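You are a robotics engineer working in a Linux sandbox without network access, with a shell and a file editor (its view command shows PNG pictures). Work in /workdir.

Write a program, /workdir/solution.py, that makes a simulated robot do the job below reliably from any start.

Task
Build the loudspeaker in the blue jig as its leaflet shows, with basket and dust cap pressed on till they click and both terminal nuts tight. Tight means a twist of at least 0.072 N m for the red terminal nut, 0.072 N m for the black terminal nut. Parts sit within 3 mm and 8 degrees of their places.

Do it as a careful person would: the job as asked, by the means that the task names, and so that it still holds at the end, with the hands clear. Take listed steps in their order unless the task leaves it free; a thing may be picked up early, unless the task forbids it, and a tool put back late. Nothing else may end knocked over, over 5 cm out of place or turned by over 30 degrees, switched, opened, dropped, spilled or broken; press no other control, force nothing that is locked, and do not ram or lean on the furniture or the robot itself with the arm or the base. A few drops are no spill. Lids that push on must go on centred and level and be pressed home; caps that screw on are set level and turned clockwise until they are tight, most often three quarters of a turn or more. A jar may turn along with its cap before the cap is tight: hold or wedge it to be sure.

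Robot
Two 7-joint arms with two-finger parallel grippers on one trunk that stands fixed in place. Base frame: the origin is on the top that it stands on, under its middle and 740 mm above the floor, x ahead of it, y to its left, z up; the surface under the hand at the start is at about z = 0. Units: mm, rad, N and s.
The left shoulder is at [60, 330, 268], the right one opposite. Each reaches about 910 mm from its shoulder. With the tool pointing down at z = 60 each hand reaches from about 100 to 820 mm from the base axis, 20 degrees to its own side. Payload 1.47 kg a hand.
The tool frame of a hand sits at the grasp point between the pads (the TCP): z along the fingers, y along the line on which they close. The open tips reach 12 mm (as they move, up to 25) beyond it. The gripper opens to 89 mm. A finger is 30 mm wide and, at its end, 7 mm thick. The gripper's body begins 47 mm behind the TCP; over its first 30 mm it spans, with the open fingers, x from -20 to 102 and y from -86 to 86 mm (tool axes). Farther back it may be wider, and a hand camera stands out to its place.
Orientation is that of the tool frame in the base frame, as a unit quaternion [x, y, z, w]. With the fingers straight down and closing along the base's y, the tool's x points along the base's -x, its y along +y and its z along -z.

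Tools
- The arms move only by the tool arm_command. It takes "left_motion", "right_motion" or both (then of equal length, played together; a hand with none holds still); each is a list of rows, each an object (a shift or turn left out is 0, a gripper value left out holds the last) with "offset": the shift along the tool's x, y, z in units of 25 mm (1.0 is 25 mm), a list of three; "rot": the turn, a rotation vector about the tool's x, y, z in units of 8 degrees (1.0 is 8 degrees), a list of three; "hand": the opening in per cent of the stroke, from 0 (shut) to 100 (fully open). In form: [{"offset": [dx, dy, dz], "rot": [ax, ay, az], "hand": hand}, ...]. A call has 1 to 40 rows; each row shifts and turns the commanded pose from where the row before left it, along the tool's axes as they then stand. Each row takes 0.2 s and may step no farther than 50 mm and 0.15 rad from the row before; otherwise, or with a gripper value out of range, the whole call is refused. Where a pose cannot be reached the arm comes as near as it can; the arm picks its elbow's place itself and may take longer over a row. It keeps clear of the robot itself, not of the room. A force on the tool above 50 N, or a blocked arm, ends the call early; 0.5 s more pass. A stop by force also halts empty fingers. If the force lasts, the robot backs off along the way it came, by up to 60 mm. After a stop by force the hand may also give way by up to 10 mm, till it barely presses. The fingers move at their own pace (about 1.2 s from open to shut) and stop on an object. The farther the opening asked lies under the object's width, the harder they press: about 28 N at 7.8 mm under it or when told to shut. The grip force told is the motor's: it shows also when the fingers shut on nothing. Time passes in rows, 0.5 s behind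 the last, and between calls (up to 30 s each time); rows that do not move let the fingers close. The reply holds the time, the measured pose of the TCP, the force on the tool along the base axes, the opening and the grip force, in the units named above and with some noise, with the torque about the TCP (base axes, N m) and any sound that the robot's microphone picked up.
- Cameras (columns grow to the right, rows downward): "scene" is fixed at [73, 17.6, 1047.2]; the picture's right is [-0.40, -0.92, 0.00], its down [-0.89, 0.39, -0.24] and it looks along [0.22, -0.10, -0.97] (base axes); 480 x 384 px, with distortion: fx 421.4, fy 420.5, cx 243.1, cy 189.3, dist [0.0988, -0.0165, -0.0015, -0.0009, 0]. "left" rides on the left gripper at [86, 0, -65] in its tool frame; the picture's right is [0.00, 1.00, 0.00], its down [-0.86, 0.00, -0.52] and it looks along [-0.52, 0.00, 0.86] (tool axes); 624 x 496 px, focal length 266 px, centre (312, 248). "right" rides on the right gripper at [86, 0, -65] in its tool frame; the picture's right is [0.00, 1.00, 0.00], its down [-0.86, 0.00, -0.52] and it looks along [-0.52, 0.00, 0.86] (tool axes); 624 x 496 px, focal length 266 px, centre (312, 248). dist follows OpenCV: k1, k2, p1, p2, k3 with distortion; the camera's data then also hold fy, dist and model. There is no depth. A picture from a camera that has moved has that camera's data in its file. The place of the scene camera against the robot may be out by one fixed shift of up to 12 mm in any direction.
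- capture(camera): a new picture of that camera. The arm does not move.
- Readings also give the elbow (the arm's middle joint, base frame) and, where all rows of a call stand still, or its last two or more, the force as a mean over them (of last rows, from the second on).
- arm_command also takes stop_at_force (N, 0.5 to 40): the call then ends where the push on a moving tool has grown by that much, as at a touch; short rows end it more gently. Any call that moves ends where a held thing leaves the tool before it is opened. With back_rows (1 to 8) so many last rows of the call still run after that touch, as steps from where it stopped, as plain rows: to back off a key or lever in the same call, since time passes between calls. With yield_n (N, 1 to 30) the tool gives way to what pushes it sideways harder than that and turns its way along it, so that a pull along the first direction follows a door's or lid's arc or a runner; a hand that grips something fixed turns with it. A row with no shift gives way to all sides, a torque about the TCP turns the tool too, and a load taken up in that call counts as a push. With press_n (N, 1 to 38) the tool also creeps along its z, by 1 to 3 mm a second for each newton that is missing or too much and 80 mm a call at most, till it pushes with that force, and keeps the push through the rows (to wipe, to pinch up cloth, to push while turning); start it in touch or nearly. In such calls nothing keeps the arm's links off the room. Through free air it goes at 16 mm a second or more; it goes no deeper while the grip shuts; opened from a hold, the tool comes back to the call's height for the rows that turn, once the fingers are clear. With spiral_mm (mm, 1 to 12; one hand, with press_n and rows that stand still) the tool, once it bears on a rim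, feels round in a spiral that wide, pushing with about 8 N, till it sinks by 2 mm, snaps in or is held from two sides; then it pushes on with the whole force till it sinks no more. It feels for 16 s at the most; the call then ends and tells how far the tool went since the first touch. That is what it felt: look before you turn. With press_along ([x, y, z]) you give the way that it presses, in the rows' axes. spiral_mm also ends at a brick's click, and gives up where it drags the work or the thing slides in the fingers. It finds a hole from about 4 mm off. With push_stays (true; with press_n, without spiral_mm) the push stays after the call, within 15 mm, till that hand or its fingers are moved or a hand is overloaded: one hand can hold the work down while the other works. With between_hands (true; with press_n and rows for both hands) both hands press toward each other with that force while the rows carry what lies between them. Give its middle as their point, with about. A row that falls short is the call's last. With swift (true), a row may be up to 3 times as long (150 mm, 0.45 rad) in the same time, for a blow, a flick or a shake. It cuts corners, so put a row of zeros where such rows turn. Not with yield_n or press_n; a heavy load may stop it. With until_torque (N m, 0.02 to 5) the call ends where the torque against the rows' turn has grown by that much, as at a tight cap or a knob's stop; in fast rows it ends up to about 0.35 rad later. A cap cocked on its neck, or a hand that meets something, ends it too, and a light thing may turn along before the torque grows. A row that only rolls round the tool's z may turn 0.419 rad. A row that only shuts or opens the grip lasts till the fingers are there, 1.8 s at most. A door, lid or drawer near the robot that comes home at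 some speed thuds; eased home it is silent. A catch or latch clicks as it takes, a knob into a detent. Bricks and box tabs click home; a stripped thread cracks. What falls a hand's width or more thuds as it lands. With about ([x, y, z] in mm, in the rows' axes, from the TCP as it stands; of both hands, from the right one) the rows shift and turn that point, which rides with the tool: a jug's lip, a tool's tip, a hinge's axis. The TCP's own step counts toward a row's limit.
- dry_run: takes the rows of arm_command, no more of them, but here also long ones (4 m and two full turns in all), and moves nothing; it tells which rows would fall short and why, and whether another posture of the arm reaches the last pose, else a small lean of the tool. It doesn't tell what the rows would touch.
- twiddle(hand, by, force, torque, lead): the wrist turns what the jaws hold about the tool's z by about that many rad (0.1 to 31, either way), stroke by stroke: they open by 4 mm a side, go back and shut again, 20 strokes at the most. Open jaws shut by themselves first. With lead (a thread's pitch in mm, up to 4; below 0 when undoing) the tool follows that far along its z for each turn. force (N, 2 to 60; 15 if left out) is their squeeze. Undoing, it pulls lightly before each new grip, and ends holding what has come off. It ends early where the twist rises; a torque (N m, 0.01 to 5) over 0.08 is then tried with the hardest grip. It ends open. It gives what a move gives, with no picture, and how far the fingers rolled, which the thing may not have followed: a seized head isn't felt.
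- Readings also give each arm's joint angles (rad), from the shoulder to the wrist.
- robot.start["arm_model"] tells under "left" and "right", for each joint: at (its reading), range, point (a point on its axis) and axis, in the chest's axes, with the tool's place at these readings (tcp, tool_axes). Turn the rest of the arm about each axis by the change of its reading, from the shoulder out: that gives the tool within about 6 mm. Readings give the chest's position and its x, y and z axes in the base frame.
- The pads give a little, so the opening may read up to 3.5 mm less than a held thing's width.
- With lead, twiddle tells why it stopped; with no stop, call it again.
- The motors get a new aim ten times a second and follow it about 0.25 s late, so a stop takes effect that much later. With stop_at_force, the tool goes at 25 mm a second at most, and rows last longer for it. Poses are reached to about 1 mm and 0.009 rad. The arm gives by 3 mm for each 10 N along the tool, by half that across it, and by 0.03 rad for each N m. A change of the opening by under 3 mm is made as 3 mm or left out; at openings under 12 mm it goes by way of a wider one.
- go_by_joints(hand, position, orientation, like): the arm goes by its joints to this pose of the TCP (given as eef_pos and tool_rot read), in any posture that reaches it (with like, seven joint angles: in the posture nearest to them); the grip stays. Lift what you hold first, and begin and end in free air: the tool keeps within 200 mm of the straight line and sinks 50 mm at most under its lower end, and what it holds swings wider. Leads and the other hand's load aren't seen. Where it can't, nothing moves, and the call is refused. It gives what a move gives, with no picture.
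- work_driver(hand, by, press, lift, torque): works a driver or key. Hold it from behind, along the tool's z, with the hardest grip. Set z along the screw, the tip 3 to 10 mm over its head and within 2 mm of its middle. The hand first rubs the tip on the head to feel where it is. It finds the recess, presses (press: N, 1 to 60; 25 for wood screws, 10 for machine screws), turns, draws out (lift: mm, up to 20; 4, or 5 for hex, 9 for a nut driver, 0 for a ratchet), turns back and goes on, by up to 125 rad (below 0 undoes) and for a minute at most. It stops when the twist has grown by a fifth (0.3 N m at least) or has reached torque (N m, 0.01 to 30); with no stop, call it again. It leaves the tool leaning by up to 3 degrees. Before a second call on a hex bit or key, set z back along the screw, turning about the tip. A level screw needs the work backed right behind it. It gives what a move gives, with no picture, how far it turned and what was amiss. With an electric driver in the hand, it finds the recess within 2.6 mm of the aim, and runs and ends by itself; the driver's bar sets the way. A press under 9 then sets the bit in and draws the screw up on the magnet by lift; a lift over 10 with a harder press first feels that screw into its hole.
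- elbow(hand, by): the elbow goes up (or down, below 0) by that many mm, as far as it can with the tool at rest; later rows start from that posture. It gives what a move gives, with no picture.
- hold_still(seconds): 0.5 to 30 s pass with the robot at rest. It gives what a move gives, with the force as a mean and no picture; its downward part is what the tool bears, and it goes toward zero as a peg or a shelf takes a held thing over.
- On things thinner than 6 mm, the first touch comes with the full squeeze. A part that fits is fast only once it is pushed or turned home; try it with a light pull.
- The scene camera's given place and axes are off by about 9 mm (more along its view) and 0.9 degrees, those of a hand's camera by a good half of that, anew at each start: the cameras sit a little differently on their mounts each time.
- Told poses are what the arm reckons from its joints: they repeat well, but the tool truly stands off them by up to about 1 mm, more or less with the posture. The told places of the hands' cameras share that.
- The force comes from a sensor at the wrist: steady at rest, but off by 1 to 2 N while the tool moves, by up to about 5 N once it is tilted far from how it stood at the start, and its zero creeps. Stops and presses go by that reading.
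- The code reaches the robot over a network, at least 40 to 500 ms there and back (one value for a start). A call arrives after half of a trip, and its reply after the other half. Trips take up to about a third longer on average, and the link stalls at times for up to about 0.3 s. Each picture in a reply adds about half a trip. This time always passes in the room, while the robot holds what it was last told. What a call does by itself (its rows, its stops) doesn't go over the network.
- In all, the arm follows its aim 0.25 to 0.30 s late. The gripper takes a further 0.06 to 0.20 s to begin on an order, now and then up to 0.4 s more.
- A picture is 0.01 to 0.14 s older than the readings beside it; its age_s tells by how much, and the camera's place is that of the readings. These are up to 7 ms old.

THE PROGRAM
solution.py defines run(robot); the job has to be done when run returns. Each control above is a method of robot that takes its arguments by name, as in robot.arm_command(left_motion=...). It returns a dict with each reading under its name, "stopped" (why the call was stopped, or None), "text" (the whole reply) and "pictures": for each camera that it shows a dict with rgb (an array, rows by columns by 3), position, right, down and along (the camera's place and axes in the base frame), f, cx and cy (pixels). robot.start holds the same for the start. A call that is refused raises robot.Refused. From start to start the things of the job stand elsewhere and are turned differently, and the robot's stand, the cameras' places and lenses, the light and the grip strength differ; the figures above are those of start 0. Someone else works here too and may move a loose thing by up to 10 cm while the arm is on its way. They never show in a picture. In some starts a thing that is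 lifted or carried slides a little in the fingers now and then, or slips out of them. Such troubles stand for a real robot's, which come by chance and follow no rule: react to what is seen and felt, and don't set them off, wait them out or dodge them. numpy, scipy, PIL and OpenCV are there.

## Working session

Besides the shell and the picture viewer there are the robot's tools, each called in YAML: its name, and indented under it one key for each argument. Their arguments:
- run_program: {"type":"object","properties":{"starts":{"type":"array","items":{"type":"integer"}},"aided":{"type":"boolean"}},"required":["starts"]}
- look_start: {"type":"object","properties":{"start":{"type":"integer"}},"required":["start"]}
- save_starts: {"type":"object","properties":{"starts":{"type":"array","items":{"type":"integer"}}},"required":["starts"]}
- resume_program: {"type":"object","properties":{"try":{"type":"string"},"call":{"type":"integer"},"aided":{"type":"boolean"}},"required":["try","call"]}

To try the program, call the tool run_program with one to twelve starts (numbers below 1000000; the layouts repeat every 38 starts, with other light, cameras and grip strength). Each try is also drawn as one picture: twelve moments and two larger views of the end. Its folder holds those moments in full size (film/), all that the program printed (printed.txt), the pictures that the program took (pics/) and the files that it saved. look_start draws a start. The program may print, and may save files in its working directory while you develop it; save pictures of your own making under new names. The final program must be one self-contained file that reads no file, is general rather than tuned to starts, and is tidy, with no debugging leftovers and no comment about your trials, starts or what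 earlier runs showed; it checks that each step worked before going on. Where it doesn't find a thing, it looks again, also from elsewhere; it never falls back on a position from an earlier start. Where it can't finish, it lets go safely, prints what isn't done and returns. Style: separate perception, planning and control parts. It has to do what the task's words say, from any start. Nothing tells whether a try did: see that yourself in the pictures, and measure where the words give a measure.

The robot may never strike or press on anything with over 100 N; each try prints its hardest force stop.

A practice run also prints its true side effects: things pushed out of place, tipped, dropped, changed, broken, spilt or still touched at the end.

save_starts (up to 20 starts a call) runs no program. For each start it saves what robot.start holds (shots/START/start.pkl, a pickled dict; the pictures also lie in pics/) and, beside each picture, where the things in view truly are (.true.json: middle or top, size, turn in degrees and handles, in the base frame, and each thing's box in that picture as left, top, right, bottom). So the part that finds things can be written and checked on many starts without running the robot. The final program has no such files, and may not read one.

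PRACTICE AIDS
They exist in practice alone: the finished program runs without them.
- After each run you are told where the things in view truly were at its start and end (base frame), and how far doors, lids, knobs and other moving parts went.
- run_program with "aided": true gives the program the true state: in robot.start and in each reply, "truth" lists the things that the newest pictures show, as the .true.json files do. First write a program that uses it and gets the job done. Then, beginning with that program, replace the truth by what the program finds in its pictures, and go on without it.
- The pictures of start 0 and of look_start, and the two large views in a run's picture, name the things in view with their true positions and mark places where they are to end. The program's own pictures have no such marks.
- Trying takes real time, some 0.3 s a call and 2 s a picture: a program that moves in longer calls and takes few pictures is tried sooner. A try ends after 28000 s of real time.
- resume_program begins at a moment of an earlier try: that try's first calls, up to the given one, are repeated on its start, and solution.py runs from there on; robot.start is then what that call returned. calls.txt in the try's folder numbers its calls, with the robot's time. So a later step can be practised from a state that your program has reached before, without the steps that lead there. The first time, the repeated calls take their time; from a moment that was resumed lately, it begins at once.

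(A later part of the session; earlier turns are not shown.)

```bash
cd /workdir && ./pr 067_start277 170 | sed -n '/--- red nut/,$p' | head -80
```

```text
--- red nut 522.6 302
locate red nut [-0.2 0.3 0.2] [208.4 90.3 0.2] 0.99
down red nut lean 0 20.5 20.6 True [0.2 0 0 0 0.1 0]
grip [-0.2 -0.1 0] 0.97
load 20.6 [-0.4 0 0] 0.3
stud [-0.1 0 -5.2] [-0.4 0.5 -1] -0.2 False
on [-0.1 -0.3 -4.3] [-0.2 0.5 -2]
basket [0.9 0.8 28.4 0.3 0 -0.2] 0.74 [0.1 -0.4]
built red nut [0 -0.9 0.8 -0.9 -0.2 0] 0.91 True
stroke 270 [-0.3 -0.4 2.2 -0.2 -0.2 89.7] [-1.5 -0.4 3.3] 0.02 False 
stroke 270 [-0.1 -0.1 2.2 -0.3 -0.3 89.5] [-1.9 -0.1 3.4] 0.02 False 
stroke 270 [-0.1 -0.2 1.5 0 -0.3 89.4] [-1.9 -0.8 3.6] 0.02 False 
stroke 270 [-0.3 -0.4 1.1 0 -0.1 89.5] [-1.1 -0.4 3.1] 0.01 False 
stroke 270 [-0.5 0 1.4 0.2 -0.2 89.7] [-2.6 -0.6 3.5] 0.02 False 
stroke 270 [-0.7 0.1 0.1 -0.1 -0.4 89.5] [-1.6 -0.3 2.7] 0.02 False 
stroke 270 [0 -0.1 0.7 0 -0.4 89.5] [-2.2 -0.6 3.6] 0.02 False 
stroke 270 [-0.7 -0.5 -0.2 0.1 0 104.3] [-1.2 -0.6 0.3] -0.08 True 
twists [0 0.07 0.13 0.12]
stroke 270 [0.7 -0.2 4.2 0.2 0.1 -8.6] [-3.1 -2.8 8.5] 0.13 False 
basket [-0.9 -1.2 28 -0.4 -0.2 3.2] 0.26 [0 0]
built red nut [-3.3 3.6 1.3 -0.7 -0.3 0] 0.32 False
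basket [-1.9 -1.1 28.2 0.1 -0.2 1.5] 0.26 [0 0]
built red nut [-3.3 3.6 0.9 -1.1 -0.1 0] 0.26 False
basket [-1.8 -1.2 28.1 0.2 -0.2 1.4] 0.27 [0 0]
built red nut [-3.3 3.7 1.1 -1.5 0 0] 0.23 False
--- black nut 722.0 409
locate black nut [0.1 0.1 0.4] [196.7 -53.5 0.2] 1.0
down black nut lean 0 20.5 20.3 True [-0.2 -0.4 0.2]
grip [-0.3 -0.1 0] 0.85
load 20.3 [-2.2 -0.1 1.8 0 0.7 0] 0.5
stud [0.4 0.3 -5.2] [-0.2 0.6 -0.1] 0.0 False
on [0.3 0.1 -4.3] [-0.1 0.3 0]
basket [-2.2 -2.9 28.3 -0.1 0.3 2.8] 0.33 [0 0.]
built black nut [-4 0.8 -0.2 -0.1 -0.8 0] 0.24 False
basket [-2.2 -2.9 28.3 -0.1 0.4 2.9] 0.32 [0 0.]
built black nut [-3.1 4.2 1.1 0.6 -0.2 0] 0.28 False
basket [-2.1 -2.9 28.5 -0.3 0.1 2.7] 0.33 [0 0.]
built black nut [0.9 2 0.3 0 0.7 0] 0.24 True
Trouble: the black nut does not sit right.
--- black nut 818.3 476
Moving the cone out of the way.
locate cone [0 -0.6 0.2 -0.5 -0.2 0] [282 -238.9 -0.1] 0.97
down cone lean 0 22 22.0 False [-0.7 -0.2 -0.1 0.2 0 0]
grip [-0.3 0 0] 0.87
load 22.0 [-0.4 0 0] 0.3
aside [198 -58 62.] 0 [-0.5 0.2 -0.3]
found black nut [299 -152 48.] 29 0.68
either way [24.33 45.46 0.54] [155.61 45.81 0.59]
locate black nut [6.7 -0.1 12.5 156.1 3.6 -77.2] [305.6 -151.9 60.9] 0.59
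Trouble: there is no way to take the black nut.
basket [-1.9 -1.1 28.1 0.4 -0.1 -4.3] 0.33 [0 0]
built basket [-3.1 -2.8 0.1 0.7 -0.4 -3.8] 0.29 False
basket [-1.8 -2.5 28.5 0.1 -0.3 -3.5] 0.26 [0 0]
built basket [-2.6 -3.9 0.6 -0.2 -0.6 -2.7] 0.28 False
basket [-1.9 -2.2 28.6 0.3 -0.2 -2.4] 0.28 [0 0]
built basket [-2.7 -3 0.2 0.6 -0.5 -1.7] 0.27 False
Giving up: the work no longer sits in the jig.
Not done: basket, red nut, black nut, spider, cone, dust cap, gasket segment, gasket segment, gasket segment, gasket segment
```

```bash
cd /workdir && cat > tl <<'EOF'
#!/bin/sh
# tl RUN PATTERN BEFORE AFTER [which] : log lines round a pattern
f=$(ls -d /workdir/runs/$1* | head -1)/log.txt
L=$(grep -n -e "$2" $f | sed -n "${5:-1}p" | cut -d: -f1)
sed -n "$((L-$3)),$((L+$4))p" $f | sed -E "s/\"right joints allow[^\"]*\",? ?//; s/'right_motion': //; s/'hand': 'right', //; s/'like': \[[^]]*\]//; s/arm_command/ac/; s/, /,/g; s/'offset': \[-?0.0,-?0.0,-?0.0\],//; s/,'rot': \[-?0.0,-?0.0,-?0.0\]//" | sed -E 's/\[([-0-9.]+,){6}[-0-9.]+\]//' | cut -c1-${6:-230}
EOF
chmod +x tl; ./tl 067_start277 twists 22 8
```

```text
377 go_by_joints {,'position': [308.42,-116.44,126.48]} -> 669.6 [308.6,-116.5,127.0] [-0.3,0.1,-0.4] [-0.03,-0.04,0.01] 27.6 0.1  []
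378 ac {(1,{'offset': [0.0,-0.0,0.74]}),'stop_at_force': 5.0} -> 671.0 [308.5,-116.3,108.0] [0.0,0.2,-0.1] [-0.04,0.0,0.0] 27.6 0.1  []
379 ac {(1,{'hand': 0.0})} -> 672.5 [308.5,-116.4,108.2] [-0.1,0.1,0.0] [-0.05,-0.05,-0.01] 20.3 27.5  []
380 ac {(12,{'rot': [0.0,0.0,2.812]}),'until_torque': 0.06,'press_n': 3} -> 676.0 [308.4,-116.5,107.2] [-2.2,-0.6,3.6] [-0.03,-0.1,0.02] 20.3 28.0  []
#   stroke 270 [-0.  -0.1  0.7  0.  -0.4 89.5] [-2.2 -0.6  3.6] 0.02 False 
381 ac {(1,{'hand': 28.121})} -> 677.1 [308.4,-116.3,106.2] [-0.2,0.3,-0.1] [-0.05,-0.03,0.0] 24.5 0.1  []
382 ac {(1,{'offset': [-0.004,-0.004,-0.56]})} -> 678.1 [308.4,-116.3,120.4] [-0.2,0.4,-0.5] [-0.06,-0.02,-0.01] 24.5 0.0  []
383 ac {(1,{'hand': 30.934})} -> 679.5 [308.4,-116.1,120.3] [-0.2,0.3,-0.3] [-0.06,-0.02,-0.01] 27.6 0.0  []
384 go_by_joints {,'position': [308.42,-116.44,126.48]} -> 685.2 [308.1,-116.0,126.9] [-0.1,0.0,0.1] [-0.02,-0.02,0.0] 27.6 0.0  []
385 ac {(1,{'offset': [0.0,-0.0,0.752]}),'stop_at_force': 5.0} -> 686.7 [308.4,-116.0,107.9] [-0.2,0.4,-0.1] [-0.07,-0.04,0.0] 27.6 0.1  []
386 ac {(1,{'hand': 0.0})} -> 688.0 [308.4,-116.2,107.8] [-0.2,-1.0,-0.4] [-0.03,-0.06,0.0] 20.3 27.9  []
387 ac {(12,{'rot': [0.0,0.0,2.812]}),'until_torque': 0.06,'press_n': 3} -> 692.0 [307.7,-116.9,106.3] [-1.2,-0.6,0.3] [-0.14,0.02,-0.08] 20.3 27.8  ['stopped in row 12 (right hand): the torque grew by the amount asked; the comman
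#   stroke 270 [ -0.7  -0.5  -0.2   0.1   0.  104.3] [-1.2 -0.6  0.3] -0.08 True 
388 ac {(1,{'hand': 28.121})} -> 693.1 [307.9,-116.5,106.6] [-0.1,0.6,-0.3] [-0.1,-0.01,0.01] 24.5 0.1  []
389 ac {(1,{'offset': [-0.0,0.0,-0.56]})} -> 694.0 [308.2,-117.0,120.9] [-0.3,0.2,-0.1] [-0.04,-0.06,0.0] 24.5 0.1  []
390 ac {(1,{'hand': 30.934})} -> 695.4 [308.2,-117.1,120.7] [-0.3,0.2,-0.1] [-0.04,-0.06,0.0] 27.6 0.0  []
391 go_by_joints {,'position': [308.42,-116.44,126.48]} -> 700.8 [308.4,-116.9,126.7] [-0.3,0.0,0.0] [-0.02,-0.06,0.0] 27.6 0.2  []
392 ac {(1,{'offset': [0.0,-0.0,0.76]}),'stop_at_force': 5.0} -> 702.2 [308.8,-116.4,107.6] [-0.4,0.7,0.2] [-0.11,-0.07,0.01] 27.6 0.2  []
393 ac {(1,{'hand': 0.0})} -> 703.5 [308.8,-116.4,107.7] [-0.1,0.3,0.2] [-0.09,-0.04,0.01] 20.6 27.6  []
394 ac {(1,{'rot': [-0.0,0.0,0.375]})} -> 704.5 [309.0,-116.3,110.0] [-1.5,-1.8,5.7] [0.0,0.14,0.08] 21.3 28.1  []
395 ac {(1,{'rot': [-0.0,0.0,0.375]})} -> 705.4 [308.9,-116.4,110.3] [-3.0,-2.4,6.6] [0.08,0.15,0.14] 21.3 27.9  []
396 ac {(1,{'rot': [-0.0,-0.0,0.375]})} -> 706.3 [309.1,-116.6,110.7] [-3.1,-2.8,8.5] [0.07,0.18,0.13] 21.7 27.6  []
#   twists [0.   0.07 0.13 0.12]
#   stroke 270 [ 0.7 -0.2  4.2  0.2  0.1 -8.6] [-3.1 -2.8  8.5] 0.13 False 
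397 ac {(1,{'hand': 28.121})} -> 707.9 [309.2,-116.7,110.5] [-0.6,0.2,-0.3] [-0.05,-0.1,0.0] 25.2 0.1  []
398 ac {(1,{'offset': [0.0,0.0,-0.56]})} -> 708.7 [307.7,-116.7,121.6] [0.0,0.3,-0.3] [-0.06,-0.01,0.0] 25.2 0.1  []
399 ac {(1,{})} -> 709.6 [307.9,-116.6,121.6] [-0.2,0.4,-0.1] [-0.08,-0.05,0.0] 25.2 0.1  []
400 capture 72
401 go_by_joints {,'position': [305.62,-125.93,176.94]} -> 712.8 [305.7,-125.4,177.4] [-0.3,0.4,-0.4] [-0.08,-0.05,0.0] 25.2 0.0  []
402 ac {(1,{})} -> 713.7 [305.7,-125.3,177.2] [-0.2,0.3,-0.1] [-0.05,-0.03,0.0] 25.2 0.1  []
403 capture 73
```

View /workdir/runs/067_start277/film.png

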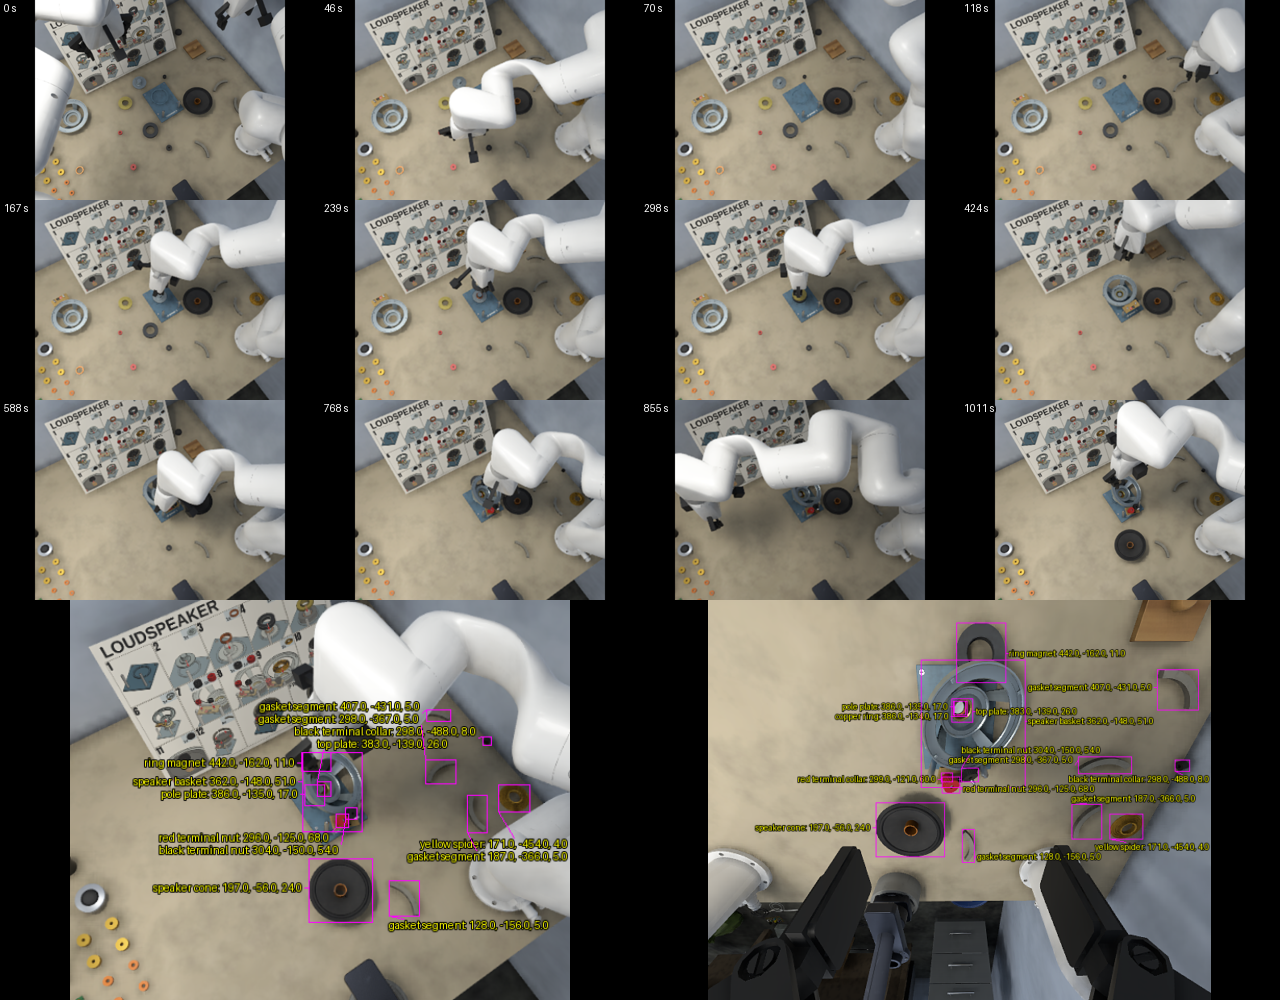

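```bash
cd /workdir && ./pr 066_start272 150 | sed -n '/--- red nut/,$p' | head -48; ./pr 066_start272 150 | grep -e Trouble -e slid | head
```

```text
--- red nut 477.2 310
locate red nut [0 0 -0.3] [182.4 -329.9 -0.2] 0.99
down red nut lean 25 20.5 20.8 False [0.2 -0.1 0 -0.2 0 -0.3]
grip [-0.6 -0.1 0.3] 0.91
load 20.8 [-0.5 -0.2 0.3] 0.3
aside [320 -261 31.] 0 [0 0 -0.5 -0.1 0.2 0]
either way [0 0.35 0.99] [180 1.32 0.98]
locate red nut [-0.7 0.3 0.3] [317.3 -257.7 0.3] 0.99
down red nut lean 0 20.5 20.8 True [-0.7 -0.6 -0.2 -0.1 0.1 -0.2]
grip [-0.3 -0.1 0] 0.99
load 20.8 [-0.2 -0.1 0] 0.2
stud [-0.2 0 -5.7] [-0.6 -0.1 2] 0.8 False
on [-0.4 -0.1 -4.6] [0.1 -0.6 -0.7]
basket [1.4 0.1 28.1 0.2 -0.2 0.3] 0.76 [-0.3 -0.2]
built red nut [-0.1 -0.6 0.3 -0.6 -0.1 0] 0.9 True
stroke 270 [-0.1 0.3 2 -0.1 0 89.7] [0.7 -0.8 0.8] -0.01 False 
stroke 270 [-0.2 0.5 0.9 -0.1 0 89.7] [-1.5 -0.6 3.7] 0.01 False 
stroke 270 [-0.2 0.1 1 -0.1 0.2 90] [-0.3 -0.8 1.2] -0.02 False 
stroke 270 [0 0.5 1.2 0 0 90.1] [0.2 -1 1.1] 0.01 False 
stroke 270 [-0.2 0.2 0.1 0 0 89.7] [-1.6 -0.3 3.7] 0.02 False 
stroke 270 [-0.4 0.4 0.6 0 -0.1 89.7] [-1.8 0.2 3.8] 0.01 False 
stroke 270 [-0.3 0 -0.2 -0.2 -0.1 90.1] [0.1 -0.6 0.8] -0.01 False 
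stroke 270 [-0.4 0.3 -0.3 -0.2 -0.1 96.7] [-1.1 -1.5 1.8] -0.09 True 
twists [0 0.1 0.13 0.12]
stroke 270 [-0.2 0.2 0.2 0.2 -0.2 -8.5] [0 0.9 0.7] 0.12 False 
basket [0.9 -1.1 28.3 -0.1 -0.1 -0.7] 0.81 [-0.1 0]
built red nut [0 0 0.3 -0.3 -0.2 0] 0.85 True
--- black nut 691.1 429
locate black nut [0 -0.1 0.1] [365.4 -518.1 0.3] 0.95
down black nut lean 0 20.5 20.4 True [-0.3 -0.1 0.3 0.3 0 0]
grip [0 0 0 0 0 0.] 0.55
load 20.4 [-0.1 -0.1 0] 0.1
stud [0 0.1 -5.7] [-0.3 -1 0.3] 0.4 False
on [-0.3 -0.2 -4.3] [-0.4 -1.1 -1.2]
basket [1.3 -0.8 27.8 -0.1 0.1 -0.3] 0.81 [0.1 0.2]
built black nut [-0.2 0.1 1.1 0.2 -0.9 0] 0.83 True
stroke 270 [-0.4 0 1.8 0 -0.1 89.8] [-0.1 -0.9 0.8] 0.01 False 
stroke 270 [-0.2 0.3 1.9 0 -0.1 89.8] [-0.2 -0.8 0.8] -0.01 False 
stroke 270 [0.1 0 1.6 0.1 -0.2 -61.3] [-0.9 -1.1 1.5] -0.01 True 
twists [0 0.01 0.01 0 0 0.01 0.01 0.01 0.01 0.01 0.01 0 0.01 0.01 0.01 0 0 0 0 0.01 -0.01 0 0 0.02]
stroke 270 [-0.1 -0.6 1.5 -0.3 0 -69] [0.4 -0.6 0.5] 0.02 False 
basket [4.4 -0.9 28.3 0.1 0.1 -1] 0.25 [0 0]
built basket [3.2 -0.9 -0.3 0.5 0.1 -1] 0.27 True
basket [4.6 -0.8 28 0.2 -0.3 -0.9] 0.24 [0 0]
built basket [3.7 -0.8 -0.3 0.9 -0.7 -1] 0.23 True
basket [4.6 -0.9 28.2 0 -0.2 -0.8] 0.2 [0 0]
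built basket [3.5 -0.7 0 0.7 -0.5 -1] 0.21 True
Giving up: the work no longer sits in the jig.
```

```bash
cd /workdir && ./pr 067_start278 150 | sed -n '/--- dust cap/,/--- gasket/p' | head -40; ./pr 067_start288 150 | sed -n '/--- gasket/,$p' | head -70; ./tl 067_start281 'stops so far' 6 3;  ./tl 067_start287 'stops so far' 6 3; ./tl 067_start282 thud 6 3
```

```text
--- dust cap 967.0 577
locate dust cap [-0.2 0.1 -0.2] [454 -246.2 0.4] 0.99
down dust cap lean 8 30 28.8 False [0.3 -0.2 -0.3 0 -0.1 0]
grip [0 0 0] 0.0
load 28.8 [-0.4 0 -0.1] 0.4
aside [478 -281 27.] 0 [0 0.2 0.9 0 0.2 0.1]
either way [0 0.26 1] [180 -0.07 0.4]
locate dust cap [-0.1 -0.5 0.3] [473.9 -273.5 0.3] 1.0
down dust cap lean 0 30 29.1 True [0.4 0.1 0.2 0.1 0 0]
grip [0.3 0 0] 0.91
load 29.1 [0.3 0.1 0] 0.2
seat [0.2 -0.2 2.8 0.1 -0.2 -0.1] [0.4 0.4 -0.4] True
seat [0.1 0.2 2.4 0.1 -0.2 -0.1] [0.3 0.4 -0.5] True
spiral [-1.7 2.8 -1.4 -0.3 -0.3 -0.2] [0.8 -0.6 0.1]
basket [0 0.9 28.4 0.2 0 1.1] 0.79 [-0.3 0.3]
built dust cap [-1.2 2 0.1 0.8 0.1 0] 0.71 True
press [0.2 0 -4.3] [-0.2 -0.2 0.1] 0.0 snap
press [0.3 0 -4.8] [-1 -0.2 2.9] 0.0 snap
press [0.4 0 -4.8] [-1.6 -0.4 6.7] 0.0 snap
press [0.5 0 -4.8] [-2.7 -0.6 8.8] 0.0 snap
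press [0.5 0.2 -4.9] [-2.3 -2.5 12.4] 0.0 snap
basket [0.1 0.8 28.2 0.1 0.2 1] 0.83 [0.2 -0.1]
built dust cap [-1.6 1.8 -0.7 -0.7 1.7 0] 0.67 False
basket [0.2 0.8 28.4 0.2 -0.1 1] 0.88 [-0.1 -0.2]
built dust cap [-1.3 1.9 -0.3 -0.6 1.1 0] 0.66 False
basket [0.2 0.8 28.3 0.1 -0.1 1.1] 0.83 [0 -0.1]
built dust cap [-1.4 1.9 -0.3 -0.8 -0.3 0] 0.64 False
--- gasket segment 1103.0 645
--- gasket segment 1754.8 873
locate gasket segment [0 -0.3 -0.4] [412 -303.1 -0.4] 0.86
down gasket segment lean 8 10.5 9.5 False [0 0.4 0.2 0.1 -0.1 0.2]
grip [0 0 0] 0.0
load 9.5 [-0.4 -1.1 0 2.3 -1.8 -2.6] 1.0
aside [493 -388 28.] 0 [0.3 0.2 -0.5 0 0.3 -0.1]
locate gasket segment [-0.2 -0.3 0 0 0 2.1] [449.8 -370.8 0] 0.86
down gasket segment lean 0 10.5 10.0 True [0.1 -0.2 0.3 -0.1 0.1 0.2]
grip [-0.1 0 0 0 0 -1] 0.94
Trouble: stopped in row 5 (right hand): the held thing left the tool.
found gasket segment [453 -410 0] 0 0.77
--- gasket segment 1836.3 913
locate gasket segment [-0.4 0.9 -0.5 0 0 -0.6] [219.8 -379 -0.5] 0.87
down gasket segment lean 8 10.5 10.4 False [-0.7 0.1 0.1 0 0.2 -0.2]
grip [-0.3 -1.2 0 0.2 0 -1.5] 0.91
load 10.4 [0 0.1 0 0 0 0.2] 0.1
aside [269 -484 28.] 0 [0.2 -0.3 -0.1 0 0.1 0]
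locate gasket segment [-0.1 -0.2 -0.4 0 0 -0.1] [293.9 -454.7 -0.4] 0.79
down gasket segment lean 0 10.5 9.5 True [0 0 -0.3 0.1 0.1 0.2]
grip [0.3 0.3 0 0 0 0.9] 0.94
load 9.5 [0.1 0.1 0 0 0 0.2] 0.2
seat [0.1 0.2 1.1 0.1 0.1 -0.2] [-0.2 -0.8 0] False
basket [0.9 -0.5 28.2 0.3 0.4 -0.7] 0.95 [0.5 -0.4]
built gasket segment [-0.6 0.1 0.5 0 1.5 0.3] 0.92 True
--- gasket segment 1919.4 957
locate gasket segment [0.6 -0.3 -0.6 0 0 -0.3] [488.1 -231 -0.6] 0.84
down gasket segment lean 8 10.5 10.0 False [0.2 0.3 0.2 0.3 0.1 0.2]
grip [0.6 0.8 0.1 -0.1 0 0.8] 0.93
load 10.0 [-0.1 -0.1 0 0 0 -0.2] 0.2
aside [371 -419 28.] 0 [0.3 -0.2 -0.7 0.1 -0.2 0]
locate gasket segment [0.1 -0.5 -0.5 0 0 0.3] [354.1 -383 -0.5] 0.91
down gasket segment lean 0 10.5 12.1 True [-0.5 0.3 -0.1 0 0.1 0.2]
grip [0.2 0.2 0 0 0 0.1] 0.86
load 11.6 [-2.6 -0.1 0.4 -0.3 0.1 2.7] 1.7
The gasket segment has slid in the fingers.
load 11.6 [-0.1 0 0 0 0 0.1] 0.1
aside [387 -84 29.] 0 [-0.2 -0.1 -0.9 0 -0.1 0]
locate gasket segment [-0.5 0.1 -0.4 0 0 -0.4] [389.5 -82.4 -0.4] 0.89
down gasket segment lean 0 10.5 12.1 True [0 -0.4 0.6]
grip [-0.4 0.1 0 0 0 0.4] 0.86
load 12.1 [0 0 0 0 0 -0.1] 0.0
seat [0.2 0 0.9 -0.1 -0.1 0.1] [-0.3 -0.5 0.5] False
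basket [1.2 -0.9 28.1 -0.2 -0.1 -0.4] 0.95 [-0.1 0.3]
built gasket segment [0.3 0.2 -0.4 0.4 0.1 0] 0.91 True
--- gasket segment 2045.7 1023
locate gasket segment [-0.5 5.5 0 0 0 -3.3] [157.5 -309.4 0] 0.8
down gasket segment lean 25 10.5 9.5 False [0.2 -0.2 0.1 0 0.2 -0.2]
grip [0.7 1.2 -0.3 -0.7 0 -1.4] 0.89
load 9.2 [-0.3 -0.1 0.1] 0.2
aside [216 -111 30.] 0 [-0.5 0.3 -0.3 0.1 0 0]
locate gasket segment [-0.9 -0.5 -0.7] [245.1 -131 -0.7] 0.9
down gasket segment lean 0 10.5 12.1 True [0.1 -0.3 0.2 0 0 -0.1]
grip [0.2 -0.1 0 0 0 0.4] 0.92
load 12.1 [0 0.1 0] 0.1
seat [-0.2 -0.3 0.9 0 -0.2 0] [0 -0.5 0.7] False
basket [1.3 -0.6 28 -0.3 -0.2 -0.5] 0.93 [-0.1 0.3]
built gasket segment [0.1 -0.4 -0.2 0 -0.8 -0.3] 0.95 True
--- gasket segment 2125.1 1068
locate gasket segment [0 -0.4 -0.1 0 0 0.1] [452.9 -410.3 -0.1] 0.7
down gasket segment lean 0 10.5 12.1 True [-0.5 -0.2 0 0 0.1 0.2]
grip [0.1 0.2 0 0 0 -0.6] 0.7
load 12.1 [0.2 0.1 0 0 0 -0.6] 0.2
seat [-0.1 -0.1 0.6 0 0 0.1] [0.2 -0.1 0.8] False
basket [1.2 -0.8 28.2 -0.1 -0.1 -0.7] 0.92 [-0.2 0.1]
built gasket segment [0.1 0.2 0.6 0.7 0.1 0.3] 0.91 True
--- gasket segment 2165.1 1093
basket [1.2 -0.8 28.2 -0.1 -0.3 -0.7] 0.91 [-0.3 0.1]
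built gasket segment [-0.5 0 0 0.9 -1.6 1] 0.89 True
--- gasket segment 2170.9 1098
basket [1.1 -0.9 27.7 -0.3 -0.1 -0.6] 0.91 [0 0.3]
#   locate gasket segment [ 0.1 -0.1 -0.1  0.   0.  -0.5] [ 463.8 -462.7   -0.1] 0.81
# Drawing the gasket segment into the open.
795 ac {(3,{'offset': [-0.044,0.0,1.188],'rot': [0.011,-0.0,0.018]}),'stop_at_force': 5.0} -> 1347.9 [453.3,-489.8,43.5] [0.2,0.0,-0.2] [0.02,0.04,-0.02] 0.0 22.5  []
796 ac {(19,{'offset': [0.012,-0.0,0.016]}),'stop_at_force': 3} -> 1352.2 [453.5,-490.4,37.4] [0.2,0.4,0.6] [-0.03,0.04,0.01] 0.0 22.7  ["stopped in row 18 (right hand): the force on the tool changed by as much as was asked; the c
797 ac {(1,{'offset': [0.02,-0.0,0.032]})} -> 1353.0 [453.6,-490.4,37.4] [-0.8,0.5,2.6] [0.01,0.05,-0.02] 0.0 22.1  []
#   drag [ -22. -123.] [[-0.5,-0.9,0.0],[-0.5,0.3,-0.8]] [ 0.3 -0.  -0.1  0.1 -0.1 -0.2] [-0.8  0.5  2.6]
798 ac {(32,{'offset': [0.048,0.148,-0.028]}),'stop_at_force': 12} -> 1355.4 [449.0,-519.5,37.5] [0.2,0.1,-0.4] [0.01,0.06,-0.01] 0.0 22.6  ['stops so far: 1,the hardest at 50 N','stopped in row 10 (right hand): the force on the t
#   drag [ -4.3 -29.1   0.    0.1  -0.1  -0.2] [ 0.2  0.1 -0.4] stopped in row 10 (right hand): the force on the tool passed its limit at 50 N (the readings are from after the stop); the commanded pose is now the measured one
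799 ac {(1,{'offset': [-0.104,-0.0,-0.168]})} -> 1356.2 [449.1,-519.4,42.7] [0.3,0.1,-0.1] [0.0,0.06,0.0] 0.0 22.9  ['stops so far: 1,the hardest at 50 N']
800 ac {(7,{'offset': [0.0,-0.004,-0.536]})} -> 1358.3 [491.7,-544.3,121.7] [0.1,0.2,-0.4] [0.0,0.05,-0.01] 0.0 22.5  ['stops so far: 1,the hardest at 50 N']
257 ac {(4,{'offset': [-0.008,-0.004,0.016],'hand': 38.245})} -> 487.3 [386.9,-236.4,65.1] [-0.9,-0.2,17.5] [0.01,0.34,-0.02] 34.0 1.5  ['head pan,tilt: [-0.307,1.03]']
#   press [ 0.7  0.2 -5.2] [-1.7  0.4 16.9] 34.0 
258 ac {(4,{'offset': [-0.008,-0.004,0.016],'hand': 38.245})} -> 488.9 [386.8,-236.2,64.9] [-1.6,-1.0,21.5] [-0.02,0.33,-0.01] 34.4 2.8  ['head pan,tilt: [-0.307,1.03]']
#   press [ 0.6  0.4 -5.4] [-2.4 -0.4 20.9] 34.4 
259 ac {(4,{'offset': [-0.008,-0.0,0.016],'hand': 38.695})} -> 490.5 [386.9,-236.4,64.5] [-1.3,-0.5,22.7] [0.07,0.34,0.0] 34.8 3.3  ['head pan,tilt: [-0.307,1.03]']
#   press [ 0.7  0.2 -5.8] [-2.1  0.1 22.1] 34.8 
260 ac {(4,{'offset': [-0.008,-0.004,0.016],'hand': 39.145})} -> 491.8 [385.8,-237.5,64.2] [-1.1,-0.9,3.7] [-0.09,0.14,-0.03] 33.2 0.1  ['head pan,tilt: [-0.307,1.03]','heard: snap','stops so far: 1,the hardest at 57 N','stopped i
#   press [-0.4 -0.9 -6.1] [-1.9 -0.3  3.1] 33.2 snap
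261 ac {(4,{'offset': [0.004,-0.004,0.016],'hand': 37.345})} -> 493.5 [386.0,-237.3,64.1] [-1.8,-2.6,7.0] [-0.06,0.24,-0.01] 33.2 0.1  ['head pan,tilt: [-0.307,1.03]','stops so far: 1,the hardest at 57 N']
#   press [-0.2 -0.7 -6.2] [-2.6 -2.   6.4] 33.2 snap
73 ac {(1,{'hand': 0.0})} -> 149.4 [484.5,-144.5,34.6] [0.2,0.0,0.7] [-0.03,0.04,0.0] 18.5 27.5  []
#   down pole plate lean 0 18 18.5 True [ 0.3 -0.1 -0.4  0.   0.1 -0.1]
74 ac {(1,{})} -> 150.4 [484.5,-144.5,34.6] [0.3,-0.1,0.5] [0.02,0.07,0.0] 18.5 27.7  []
75 capture 19
#   grip [-0.1  0.1  0.   0.  -0.  -0. ] 0.96
76 ac {(6,{'offset': [0.0,0.0,-0.584]})} -> 153.0 [484.0,-144.4,123.3] [0.0,0.6,-0.8] [-0.08,0.0,0.0] 18.5 27.8  []
77 go_by_joints {,'position': [384.23,-235.25,122.81]} -> 155.4 [454.6,-176.0,128.5] [0.6,-0.1,0.8] [0.02,0.09,0.0] 0.0 20.8  ['heard: thud','stopped (right hand): the held thing left the tool; the commanded pose is now the measur
# Trouble: stopped (right hand): the held thing left the tool.
78 ac {(1,{'rot': [0.0,0.0,0.0]})} -> 156.4 [455.3,-174.8,128.9] [0.1,0.1,0.0] [-0.01,0.0,0.0] 0.0 20.4  []
79 ac {(1,{'rot': [0.0,0.0,0.0]})} -> 157.5 [455.3,-174.8,128.9] [0.0,0.4,0.0] [-0.06,-0.01,0.0] 0.0 19.8  []
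```

```bash
cd /workdir && cat src/a_geometry.py src/b_models.py
```

```text
"""Builds the loudspeaker in the blue jig, in the order of its leaflet.

The file has five parts: geometry, models of the things, perception, planning and control.
Lengths are in mm, forces in N, and angles in degrees except for joints. A pose is a 4 x 4 matrix.
"""
import contextlib
import itertools
import re
from collections import Counter
from dataclasses import dataclass, field

import cv2
import numpy as np
from scipy import ndimage
from scipy.sparse.csgraph import dijkstra
from scipy.spatial import cKDTree
from scipy.spatial.transform import Rotation

# ======================================================================================
# Geometry
# ======================================================================================

UP = np.array([0.0, 0.0, 1.0])


def shift(x=0.0, y=0.0, z=0.0):
    pose = np.eye(4)
    pose[:3, 3] = x, y, z
    return pose


def turn(x=0.0, y=0.0, z=0.0):
    """The pose that turns by a rotation vector."""
    pose = np.eye(4)
    pose[:3, :3] = cv2.Rodrigues(np.radians([x, y, z]).astype(float))[0]
    return pose


def flat(x, y, z=0.0, yaw=0.0):
    return shift(x, y, z) @ turn(z=yaw)


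def inverse(pose):
    result = np.eye(4)
    result[:3, :3] = pose[:3, :3].T
    result[:3, 3] = -pose[:3, :3].T @ pose[:3, 3]
    return result


def carry(pose, points):
    """Takes points from a pose's own frame to the frame that the pose is given in."""
    return np.asarray(points, float) @ pose[:3, :3].T + pose[:3, 3]


def nudged(pose, step):
    """Shifts a pose by step[:3] and turns it about its own origin by step[3:], in the outer axes."""
    result = turn(*step[3:]) @ pose
    result[:3, 3] = pose[:3, 3] + step[:3]
    return result


def step_between(start, end):
    """The step that nudges one pose into another."""
    rotation = Rotation.from_matrix(end[:3, :3] @ start[:3, :3].T).as_rotvec(degrees=True)
    return np.r_[end[:3, 3] - start[:3, 3], rotation]


def length(vectors):
    return np.linalg.norm(vectors, axis=-1)


def unit(vectors):
    return vectors / np.maximum(length(vectors), 1e-9)[..., None]


def wrap(degrees):
    return (degrees + 180.0) % 360.0 - 180.0


def heading(vector):
    return float(np.degrees(np.arctan2(vector[1], vector[0])))


def toward(degrees):
    """Level unit vectors with these headings."""
    angle = np.radians(degrees)
    return np.stack([np.cos(angle), np.sin(angle), np.zeros_like(angle)], -1)


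def yaw_of(pose):
    return heading(pose[:3, 0])


def tilt_of(pose):
    return float(np.degrees(np.arccos(np.clip(pose[2, 2], -1, 1))))


def apart(first, second):
    """The level distance between two poses."""
    return float(length(first[:2, 3] - second[:2, 3]))


def spaced(start, end, spacing):
    """The middles of equal pieces, none longer than the spacing, of a line or an interval."""
    start, end = np.asarray(start, float), np.asarray(end, float)
    count = max(1, int(np.ceil(np.linalg.norm(end - start) / spacing)))
    return start + np.multiply.outer((np.arange(count) + 0.5) / count, end - start)


def grid(*axes):
    """All combinations of the values along some axes, as rows."""
    return np.stack(np.meshgrid(*axes, indexing='ij'), -1).reshape(-1, len(axes)).astype(float)


# ======================================================================================
# Models of the things
# ======================================================================================


def line_edge(start, end, spacing):
    """Points along a straight edge, each with the edge's direction, as rows of six."""
    points = spaced(start, end, spacing)
    return np.c_[points, np.tile(unit(np.subtract(end, start)), (len(points), 1))]


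class Lathe:
    """A solid of revolution about an upright axis. Its profile of (r, z) runs anticlockwise."""

    CELL = 0.1

    def __init__(self, paint, profile, at=(0.0, 0.0), arc=180.0):
        self.paint, self.arc, self.at = paint, arc, np.array([*at, 0.0])
        self.profile = np.array(profile, float)
        self.sides = list(zip(self.profile, np.roll(self.profile, -1, 0)))
        cells = np.round(self.profile / self.CELL).astype(np.int32) + [0, 1]
        section = np.zeros(cells.max(0)[::-1] + 2, np.uint8)
        self.section = cv2.erode(cv2.fillPoly(section, [cells], 1), None).astype(bool)

    def contains(self, points):
        x, y, z = np.moveaxis(points - self.at, -1, 0)
        rows = np.clip(z / self.CELL + 1.5, 0, self.section.shape[0] - 1).astype(int)
        columns = np.minimum(np.sqrt(x * x + y * y) / self.CELL + 0.5, self.section.shape[1] - 1)
        inside = self.section[rows, columns.astype(int)]
        return inside if self.arc >= 180 else inside & (np.abs(y) < x * np.tan(np.radians(self.arc)))

    def point(self, corner, angle):
        return self.at + corner[0] * toward(angle) + corner[1] * UP

    def circle(self, corner, spacing):
        angles = spaced(-self.arc, self.arc, np.degrees(spacing / corner[0]))
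        return np.c_[self.point(corner, angles), toward(angles + 90)]

    def edges(self, eye, spacing):
        """Its creases, and the lines where its curved sides turn away from the eye."""
        found = [self.circle(corner, spacing) for corner in self.profile if corner[0] > 0]
        eye = eye - self.at
        for start, end in self.sides:
            out, up = end - start
            angles = [-self.arc, self.arc] if self.arc < 180 else []
            if abs(up) > 1 and start[0] + end[0] > 0:
                cosine = (start[0] + (eye[2] - start[1]) * out / up) / max(length(eye[:2]), 1e-6)
                if abs(cosine) < 1:
                    angles += [wrap(heading(eye) + side * np.degrees(np.arccos(cosine))) for side in (1, -1)]
            found += [line_edge(self.point(start, angle), self.point(end, angle), spacing)
                      for angle in angles if abs(angle) <= self.arc]
        return np.vstack(found)

    def skin(self, spacing):
        return np.vstack([self.circle(corner, spacing)[:, :3] for start, end in self.sides
                          for corner in [start, *spaced(start, end, spacing)] if corner[0] > 0])


class Box:
    """A cuboid between two corners, which are given in the frame of a pose."""

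    def __init__(self, paint, low, high, pose=np.eye(4)):
        self.paint = paint
        self.half = np.abs(np.subtract(high, low)) / 2
        self.pose = pose @ shift(*np.add(low, high) / 2)

    def contains(self, points):
        return (np.abs(carry(inverse(self.pose), points)) < self.half - 0.05).all(-1)

    def distance(self, points):
        beyond = np.abs(carry(inverse(self.pose), points)) - self.half
        return length(np.maximum(beyond, 0)) + np.minimum(beyond.max(-1), 0)

    def hides(self, eye, points, margin):
        eye, points = carry(inverse(self.pose), eye), carry(inverse(self.pose), points)
        faces = np.array([-self.half - margin, self.half + margin])[:, None]
        crossings = (faces - eye) / (points - eye + 1e-9)
        enters, leaves = crossings.min(0).max(-1), crossings.max(0).min(-1)
        return np.maximum(enters, 0) < np.minimum(leaves, 1)

    def edges(self, eye, spacing):
        corners = [np.array(signs) for signs in itertools.product((-1, 1), repeat=3)]
        return np.vstack([line_edge(*carry(self.pose, [a * self.half, b * self.half]), spacing)
                          for a, b in itertools.combinations(corners, 2) if (a != b).sum() == 1])

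    def skin(self, spacing):
        axes = [np.linspace(-1, 1, int(2 * half / spacing) + 2) for half in self.half]
        grid = np.stack(np.meshgrid(*axes), -1).reshape(-1, 3)
        return carry(self.pose, grid[np.abs(grid).max(1) == 1] * self.half)


class Post:
    """An upright cylinder that stands on the table."""

    def __init__(self, at, radius, height):
        self.at, self.radius, self.height = np.array(at, float), radius, height

    def distance(self, points):
        return np.maximum(length(points[..., :2] - self.at) - self.radius, points[..., 2] - self.height)

    def hides(self, eye, points, margin):
        rays = points - eye
        nearest = rays[:, :2] @ (self.at - eye[:2]) / (length(rays[:, :2]) ** 2 + 1e-9)
        under_top = (self.height - eye[2]) / np.minimum(rays[:, 2], -1e-9)
        return self.distance(eye + rays * np.clip(np.maximum(nearest, under_top), 0, 1)[:, None]) < margin


class Shape:
    """The union of some solids. It stands on z = 0."""

    def __init__(self, name, solids, round_=True):
        self.name, self.solids, self.round = name, solids, round_
        rough = np.vstack([solid.skin(8.0) for solid in solids])
        self.radius, self.height = length(rough[:, :2]).max(), rough[:, 2].max()
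        self.spacing = max(0.8, self.radius / 22)
        skins = [solid.skin(1.5 * self.spacing) for solid in solids]
        self.skin = np.vstack(skins)
        self.skin_paints = np.repeat([solid.paint for solid in solids], [len(skin) for skin in skins])
        self.bounds = np.array([self.skin.min(0) - 0.5, self.skin.max(0) + 0.5])

    def __repr__(self):
        return self.name

    def trace(self, eye, points):
        """For rays from the eye through the points: the paint first met ('' for none), and how far off."""
        rays = unit(points - eye)
        crossings = (self.bounds[:, None] - eye) / (rays + 1e-9)
        enters, leaves = crossings.min(0).max(-1), crossings.max(0).min(-1)
        depths = np.linspace(enters, leaves, int(np.clip((leaves - enters).max() / 0.4, 8, 110)), axis=1)
        samples = eye + rays[:, None] * depths[..., None]
        paints, nearest = np.full(len(points), '', self.skin_paints.dtype), np.full(len(points), np.inf)
        for solid in self.solids:
            depth = np.where(solid.contains(samples), depths, np.inf).min(1)
            paints[depth < nearest] = solid.paint
            nearest = np.minimum(nearest, depth)
        return paints, nearest

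    def visible_edges(self, eye):
        """Edge points that the eye sees, their directions, and whether the paint changes across them."""
        edges = np.vstack([solid.edges(eye, self.spacing) for solid in self.solids])
        points, along = edges[:, :3], edges[:, 3:]
        across = 0.45 * unit(np.cross(along, points - eye))
        (left, left_depth), (right, right_depth) = (self.trace(eye, points + side * across) for side in (1, -1))
        depth = length(points - eye)
        seen = (np.maximum(left_depth, right_depth) > depth - 0.6) & (np.minimum(left_depth, right_depth) > depth - 6)
        return points[seen], along[seen], (left != right)[seen]


def tube(paint, inner, outer, bottom, top, **where):
    return Lathe(paint, [(inner, bottom), (outer, bottom), (outer, top), (inner, top)], **where)


def pin(radius, bottom, top, point, at):
    """A steel pin with a pointed end."""
    profile = [(0, bottom), (radius, bottom), (radius, top - point), (1.5, top), (0, top)]
    return Lathe('steel', profile, at)


def collar(paint):
    return Shape(f'{paint} collar', [tube(paint, 3.0, 7.5, 0, 8)])


def nut(paint):
    profile = [(2.5, 0), (6.1, 0), (6.1, 2), (10.15, 2), (10.15, 12), (2.5, 12)]
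    return Shape(f'{paint} nut', [Lathe(paint, profile)])


STUDS = {'red': (-78.0, 18.0), 'black': (-78.0, -18.0)}
GASKET_RADIUS = 55.9

POLE_PLATE = Shape('pole plate', [Lathe('steel', [
    (0, 0), (28, 0), (28, 5), (15.5, 5), (15.5, 6.7), (14.3, 8), (9, 8), (9, 21), (8, 22), (0, 22)])])
COPPER_RING = Shape('copper ring', [Lathe('copper', [
    (10.3, 0), (13, 0), (13, 5.7), (10.3, 5.7), (9.6, 5), (9.6, 0.7)])])
MAGNET = Shape('ring magnet', [tube('black', 16.1, 28.9, 0, 12)])
TOP_PLATE = Shape('top plate', [Lathe('brass', [
    (11.6, 0), (14.3, 0), (15.6, 1.4), (15.6, 3), (27, 3), (27, 8), (14.5, 8), (14.5, 11), (12.5, 11), (11.6, 10)])])
BASKET = Shape('basket', [
    Lathe('steel', [(15, 0), (32.5, 0), (32.5, 14), (31, 14), (29.6, 12.8), (29.6, 12), (23.3, 12), (23.3, 3),
                    (15, 3)]),
    Lathe('steel', [(48, 36), (64, 36), (64, 43), (62, 43), (61, 42), (61, 40.5), (56.5, 40.5), (56.5, 39),
                    (48.5, 39)]),
    *(Box('steel', (0, -7, -1), (31, 7, 1), turn(z=yaw) @ shift(31.5, 0, 11) @ turn(y=-53))
      for yaw in range(45, 360, 90)),
    Box('wood', (-90, -29.5, 35.5), (-62, 29.5, 38.7)),
    *(pin(2.4, 38.7, 57.3, 1.5, at) for at in STUDS.values())], round_=False)
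COLLARS = {paint: collar(paint) for paint in STUDS}
NUTS = {paint: nut(paint) for paint in STUDS}
SPIDER = Shape('spider', [Lathe('amber', [(11.5, 0), (28.8, 0), (28.8, 1.6), (14, 2), (14, 7.8), (11.5, 7.8)])])
CONE = Shape('cone', [
    Lathe('black', [(10.4, 24.5), (44, 44), (56, 44), (56, 45.3), (50.5, 45.3), (48.5, 48), (45.5, 48),
                    (43, 45.3), (10.4, 26.5)]),
    tube('copper', 9.8, 11, 0, 42.5)])
DUST_CAP = Shape('dust cap', [Lathe('black', [
    (0, 0), (14.9, 0), (14.9, 6), (12.6, 9.6), (9, 12.2), (4.6, 13.6), (0, 14)])])
GASKET = Shape('gasket segment', [tube('grey', 51.3, 60.5, 0, 9, at=(-GASKET_RADIUS, 0), arc=40)], round_=False)
JIG = Shape('jig', [
    Box('blue', (-93.4, -51.4, 0), (45.7, 51.4, 6)), tube('blue', 29.3, 33.7, 6, 9),
    *(pin(4.5, 6, 76, 5, (-77, side * 35.3)) for side in (1, -1))], round_=False)
JIG_REVERSED = flat(-48, 0, 0, 180)
CONE_STAND = Shape('cone stand', [Box('wood', (-35, -35, 0), (35, 35, 8)), tube('wood', 0, 8.5, 8, 24)], round_=False)
LEAFLET = Shape('leaflet', [Box('paper', (0, -210, -2), (326, 210, 0), shift(z=1.5) @ turn(y=-54))], round_=False)


@dataclass(eq=False)
class Thing:
    shape: Shape
    pose: np.ndarray

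    @property
    def place(self):
        return self.pose[:3, 3]

    @property
    def middle(self):
        return carry(self.pose, UP * self.shape.height / 2)

    @property
    def lowest(self):
        return self.skin()[:, 2].min()

    @property
    def highest(self):
        return self.skin()[:, 2].max()

    def skin(self):
        return carry(self.pose, self.shape.skin)

    def contains(self, points):
        points = carry(inverse(self.pose), points)
        return np.any([solid.contains(points) for solid in self.shape.solids], 0)

    def may_meet(self, eye, rays):
        return length(np.cross(rays, self.middle - eye)) < np.hypot(self.shape.radius, self.shape.height / 2)

    def overlaps(self, other):
        """Whether it takes up the same room as another thing, and does not just rest on it."""
        raised = Thing(self.shape, shift(z=1.5) @ self.pose)
        near = apart(self.pose, other.pose) < self.shape.radius + other.shape.radius
        return near and max(raised.contains(other.skin()).mean(), other.contains(raised.skin()).mean()) > 0.12

    def turned_over(self):
        return Thing(self.shape, self.pose @ shift(z=self.shape.height) @ turn(x=180))

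    def on_rim(self, side):
        """A round thing, stood on the table like a wheel, with its top to some side."""
        hub = flat(*self.middle[:2], self.shape.radius, side) @ turn(y=90)
        return Thing(self.shape, hub @ shift(z=-self.shape.height / 2))


@dataclass(eq=False)
class Load(Thing):
    """A thing in the hand, with its pose in the tool frame and its width between the fingers."""
    width: float


REVERSIBLE = (COPPER_RING, MAGNET, GASKET, *COLLARS.values())
FACES_ALIKE = (*REVERSIBLE, TOP_PLATE)
WHEELS = (COPPER_RING, MAGNET, *COLLARS.values(), *NUTS.values())
RIGHT_FOOT, RIGHT_COLUMN = Post((60, -330), 64, 14), Post((60, -330), 49, 320)
LEFT_ARM_PARKED = [Post((60, 330), 80, 600), Box('white', (25, 185, 200), (145, 330, 470)),
                   Box('white', (-60, 230, 470), (520, 560, 750)), Box('white', (370, 380, 380), (600, 600, 750))]
MAST = [Post((0, 0), 50, 50), Post((0, 0), 40, 95), Box('black', (-90, -28, 90), (85, 28, 130)),
        Box('black', (-32, -22, 0), (22, 22, 900), shift(-24, 0, 117) @ turn(y=-7))]
FULL_OPENING = 88.9
CAMERA_MOUNT = shift(86, 0, -65) @ turn(y=-31.15) @ turn(z=90)


def along_arc(degrees):
    """The pose that slides a gasket segment along itself."""
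    return shift(-GASKET_RADIUS) @ turn(z=degrees) @ shift(GASKET_RADIUS)


def tool_pose(place, yaw, pitch=0.0):
    """Fingers down, with the camera on the side that the yaw points to. Pitch lowers that side."""
    return shift(*place) @ turn(z=yaw) @ turn(y=pitch) @ turn(x=180)


def tip_reach(opening):
    """How far the fingertips stand beyond the TCP. They swing on links of 55 mm."""
    return np.sqrt(55.0 ** 2 - (opening / 2 - 9) ** 2) - 29.9


def finger_boxes(opening):
    """Pad, rib, pivot and knuckle of each finger, in the tool frame."""
    tips = [turn(z=side) @ shift(0, opening / 2, tip_reach(opening)) for side in (0, 180)]
    corners = [((-15.5, 0, -38), (15.5, 7, 0)), ((-10, 7, -38), (10, 13, -6)),
               ((-14, 0, -55), (14, 24, -35)), ((-9, 10, -85), (9, 55 - opening / 7, -50))]
    return [Box('black', low, high, tip) for low, high in corners for tip in tips]


# The gripper's body and the camera, in the tool frame.
HAND_BODY = [Box('white', (-34, -54, -150), (34, 54, -47)), Box('black', (-58, -18, -125), (-30, 18, -80)),
             Box('black', (-14, -14, -30), (14, 14, 0), CAMERA_MOUNT)]
```

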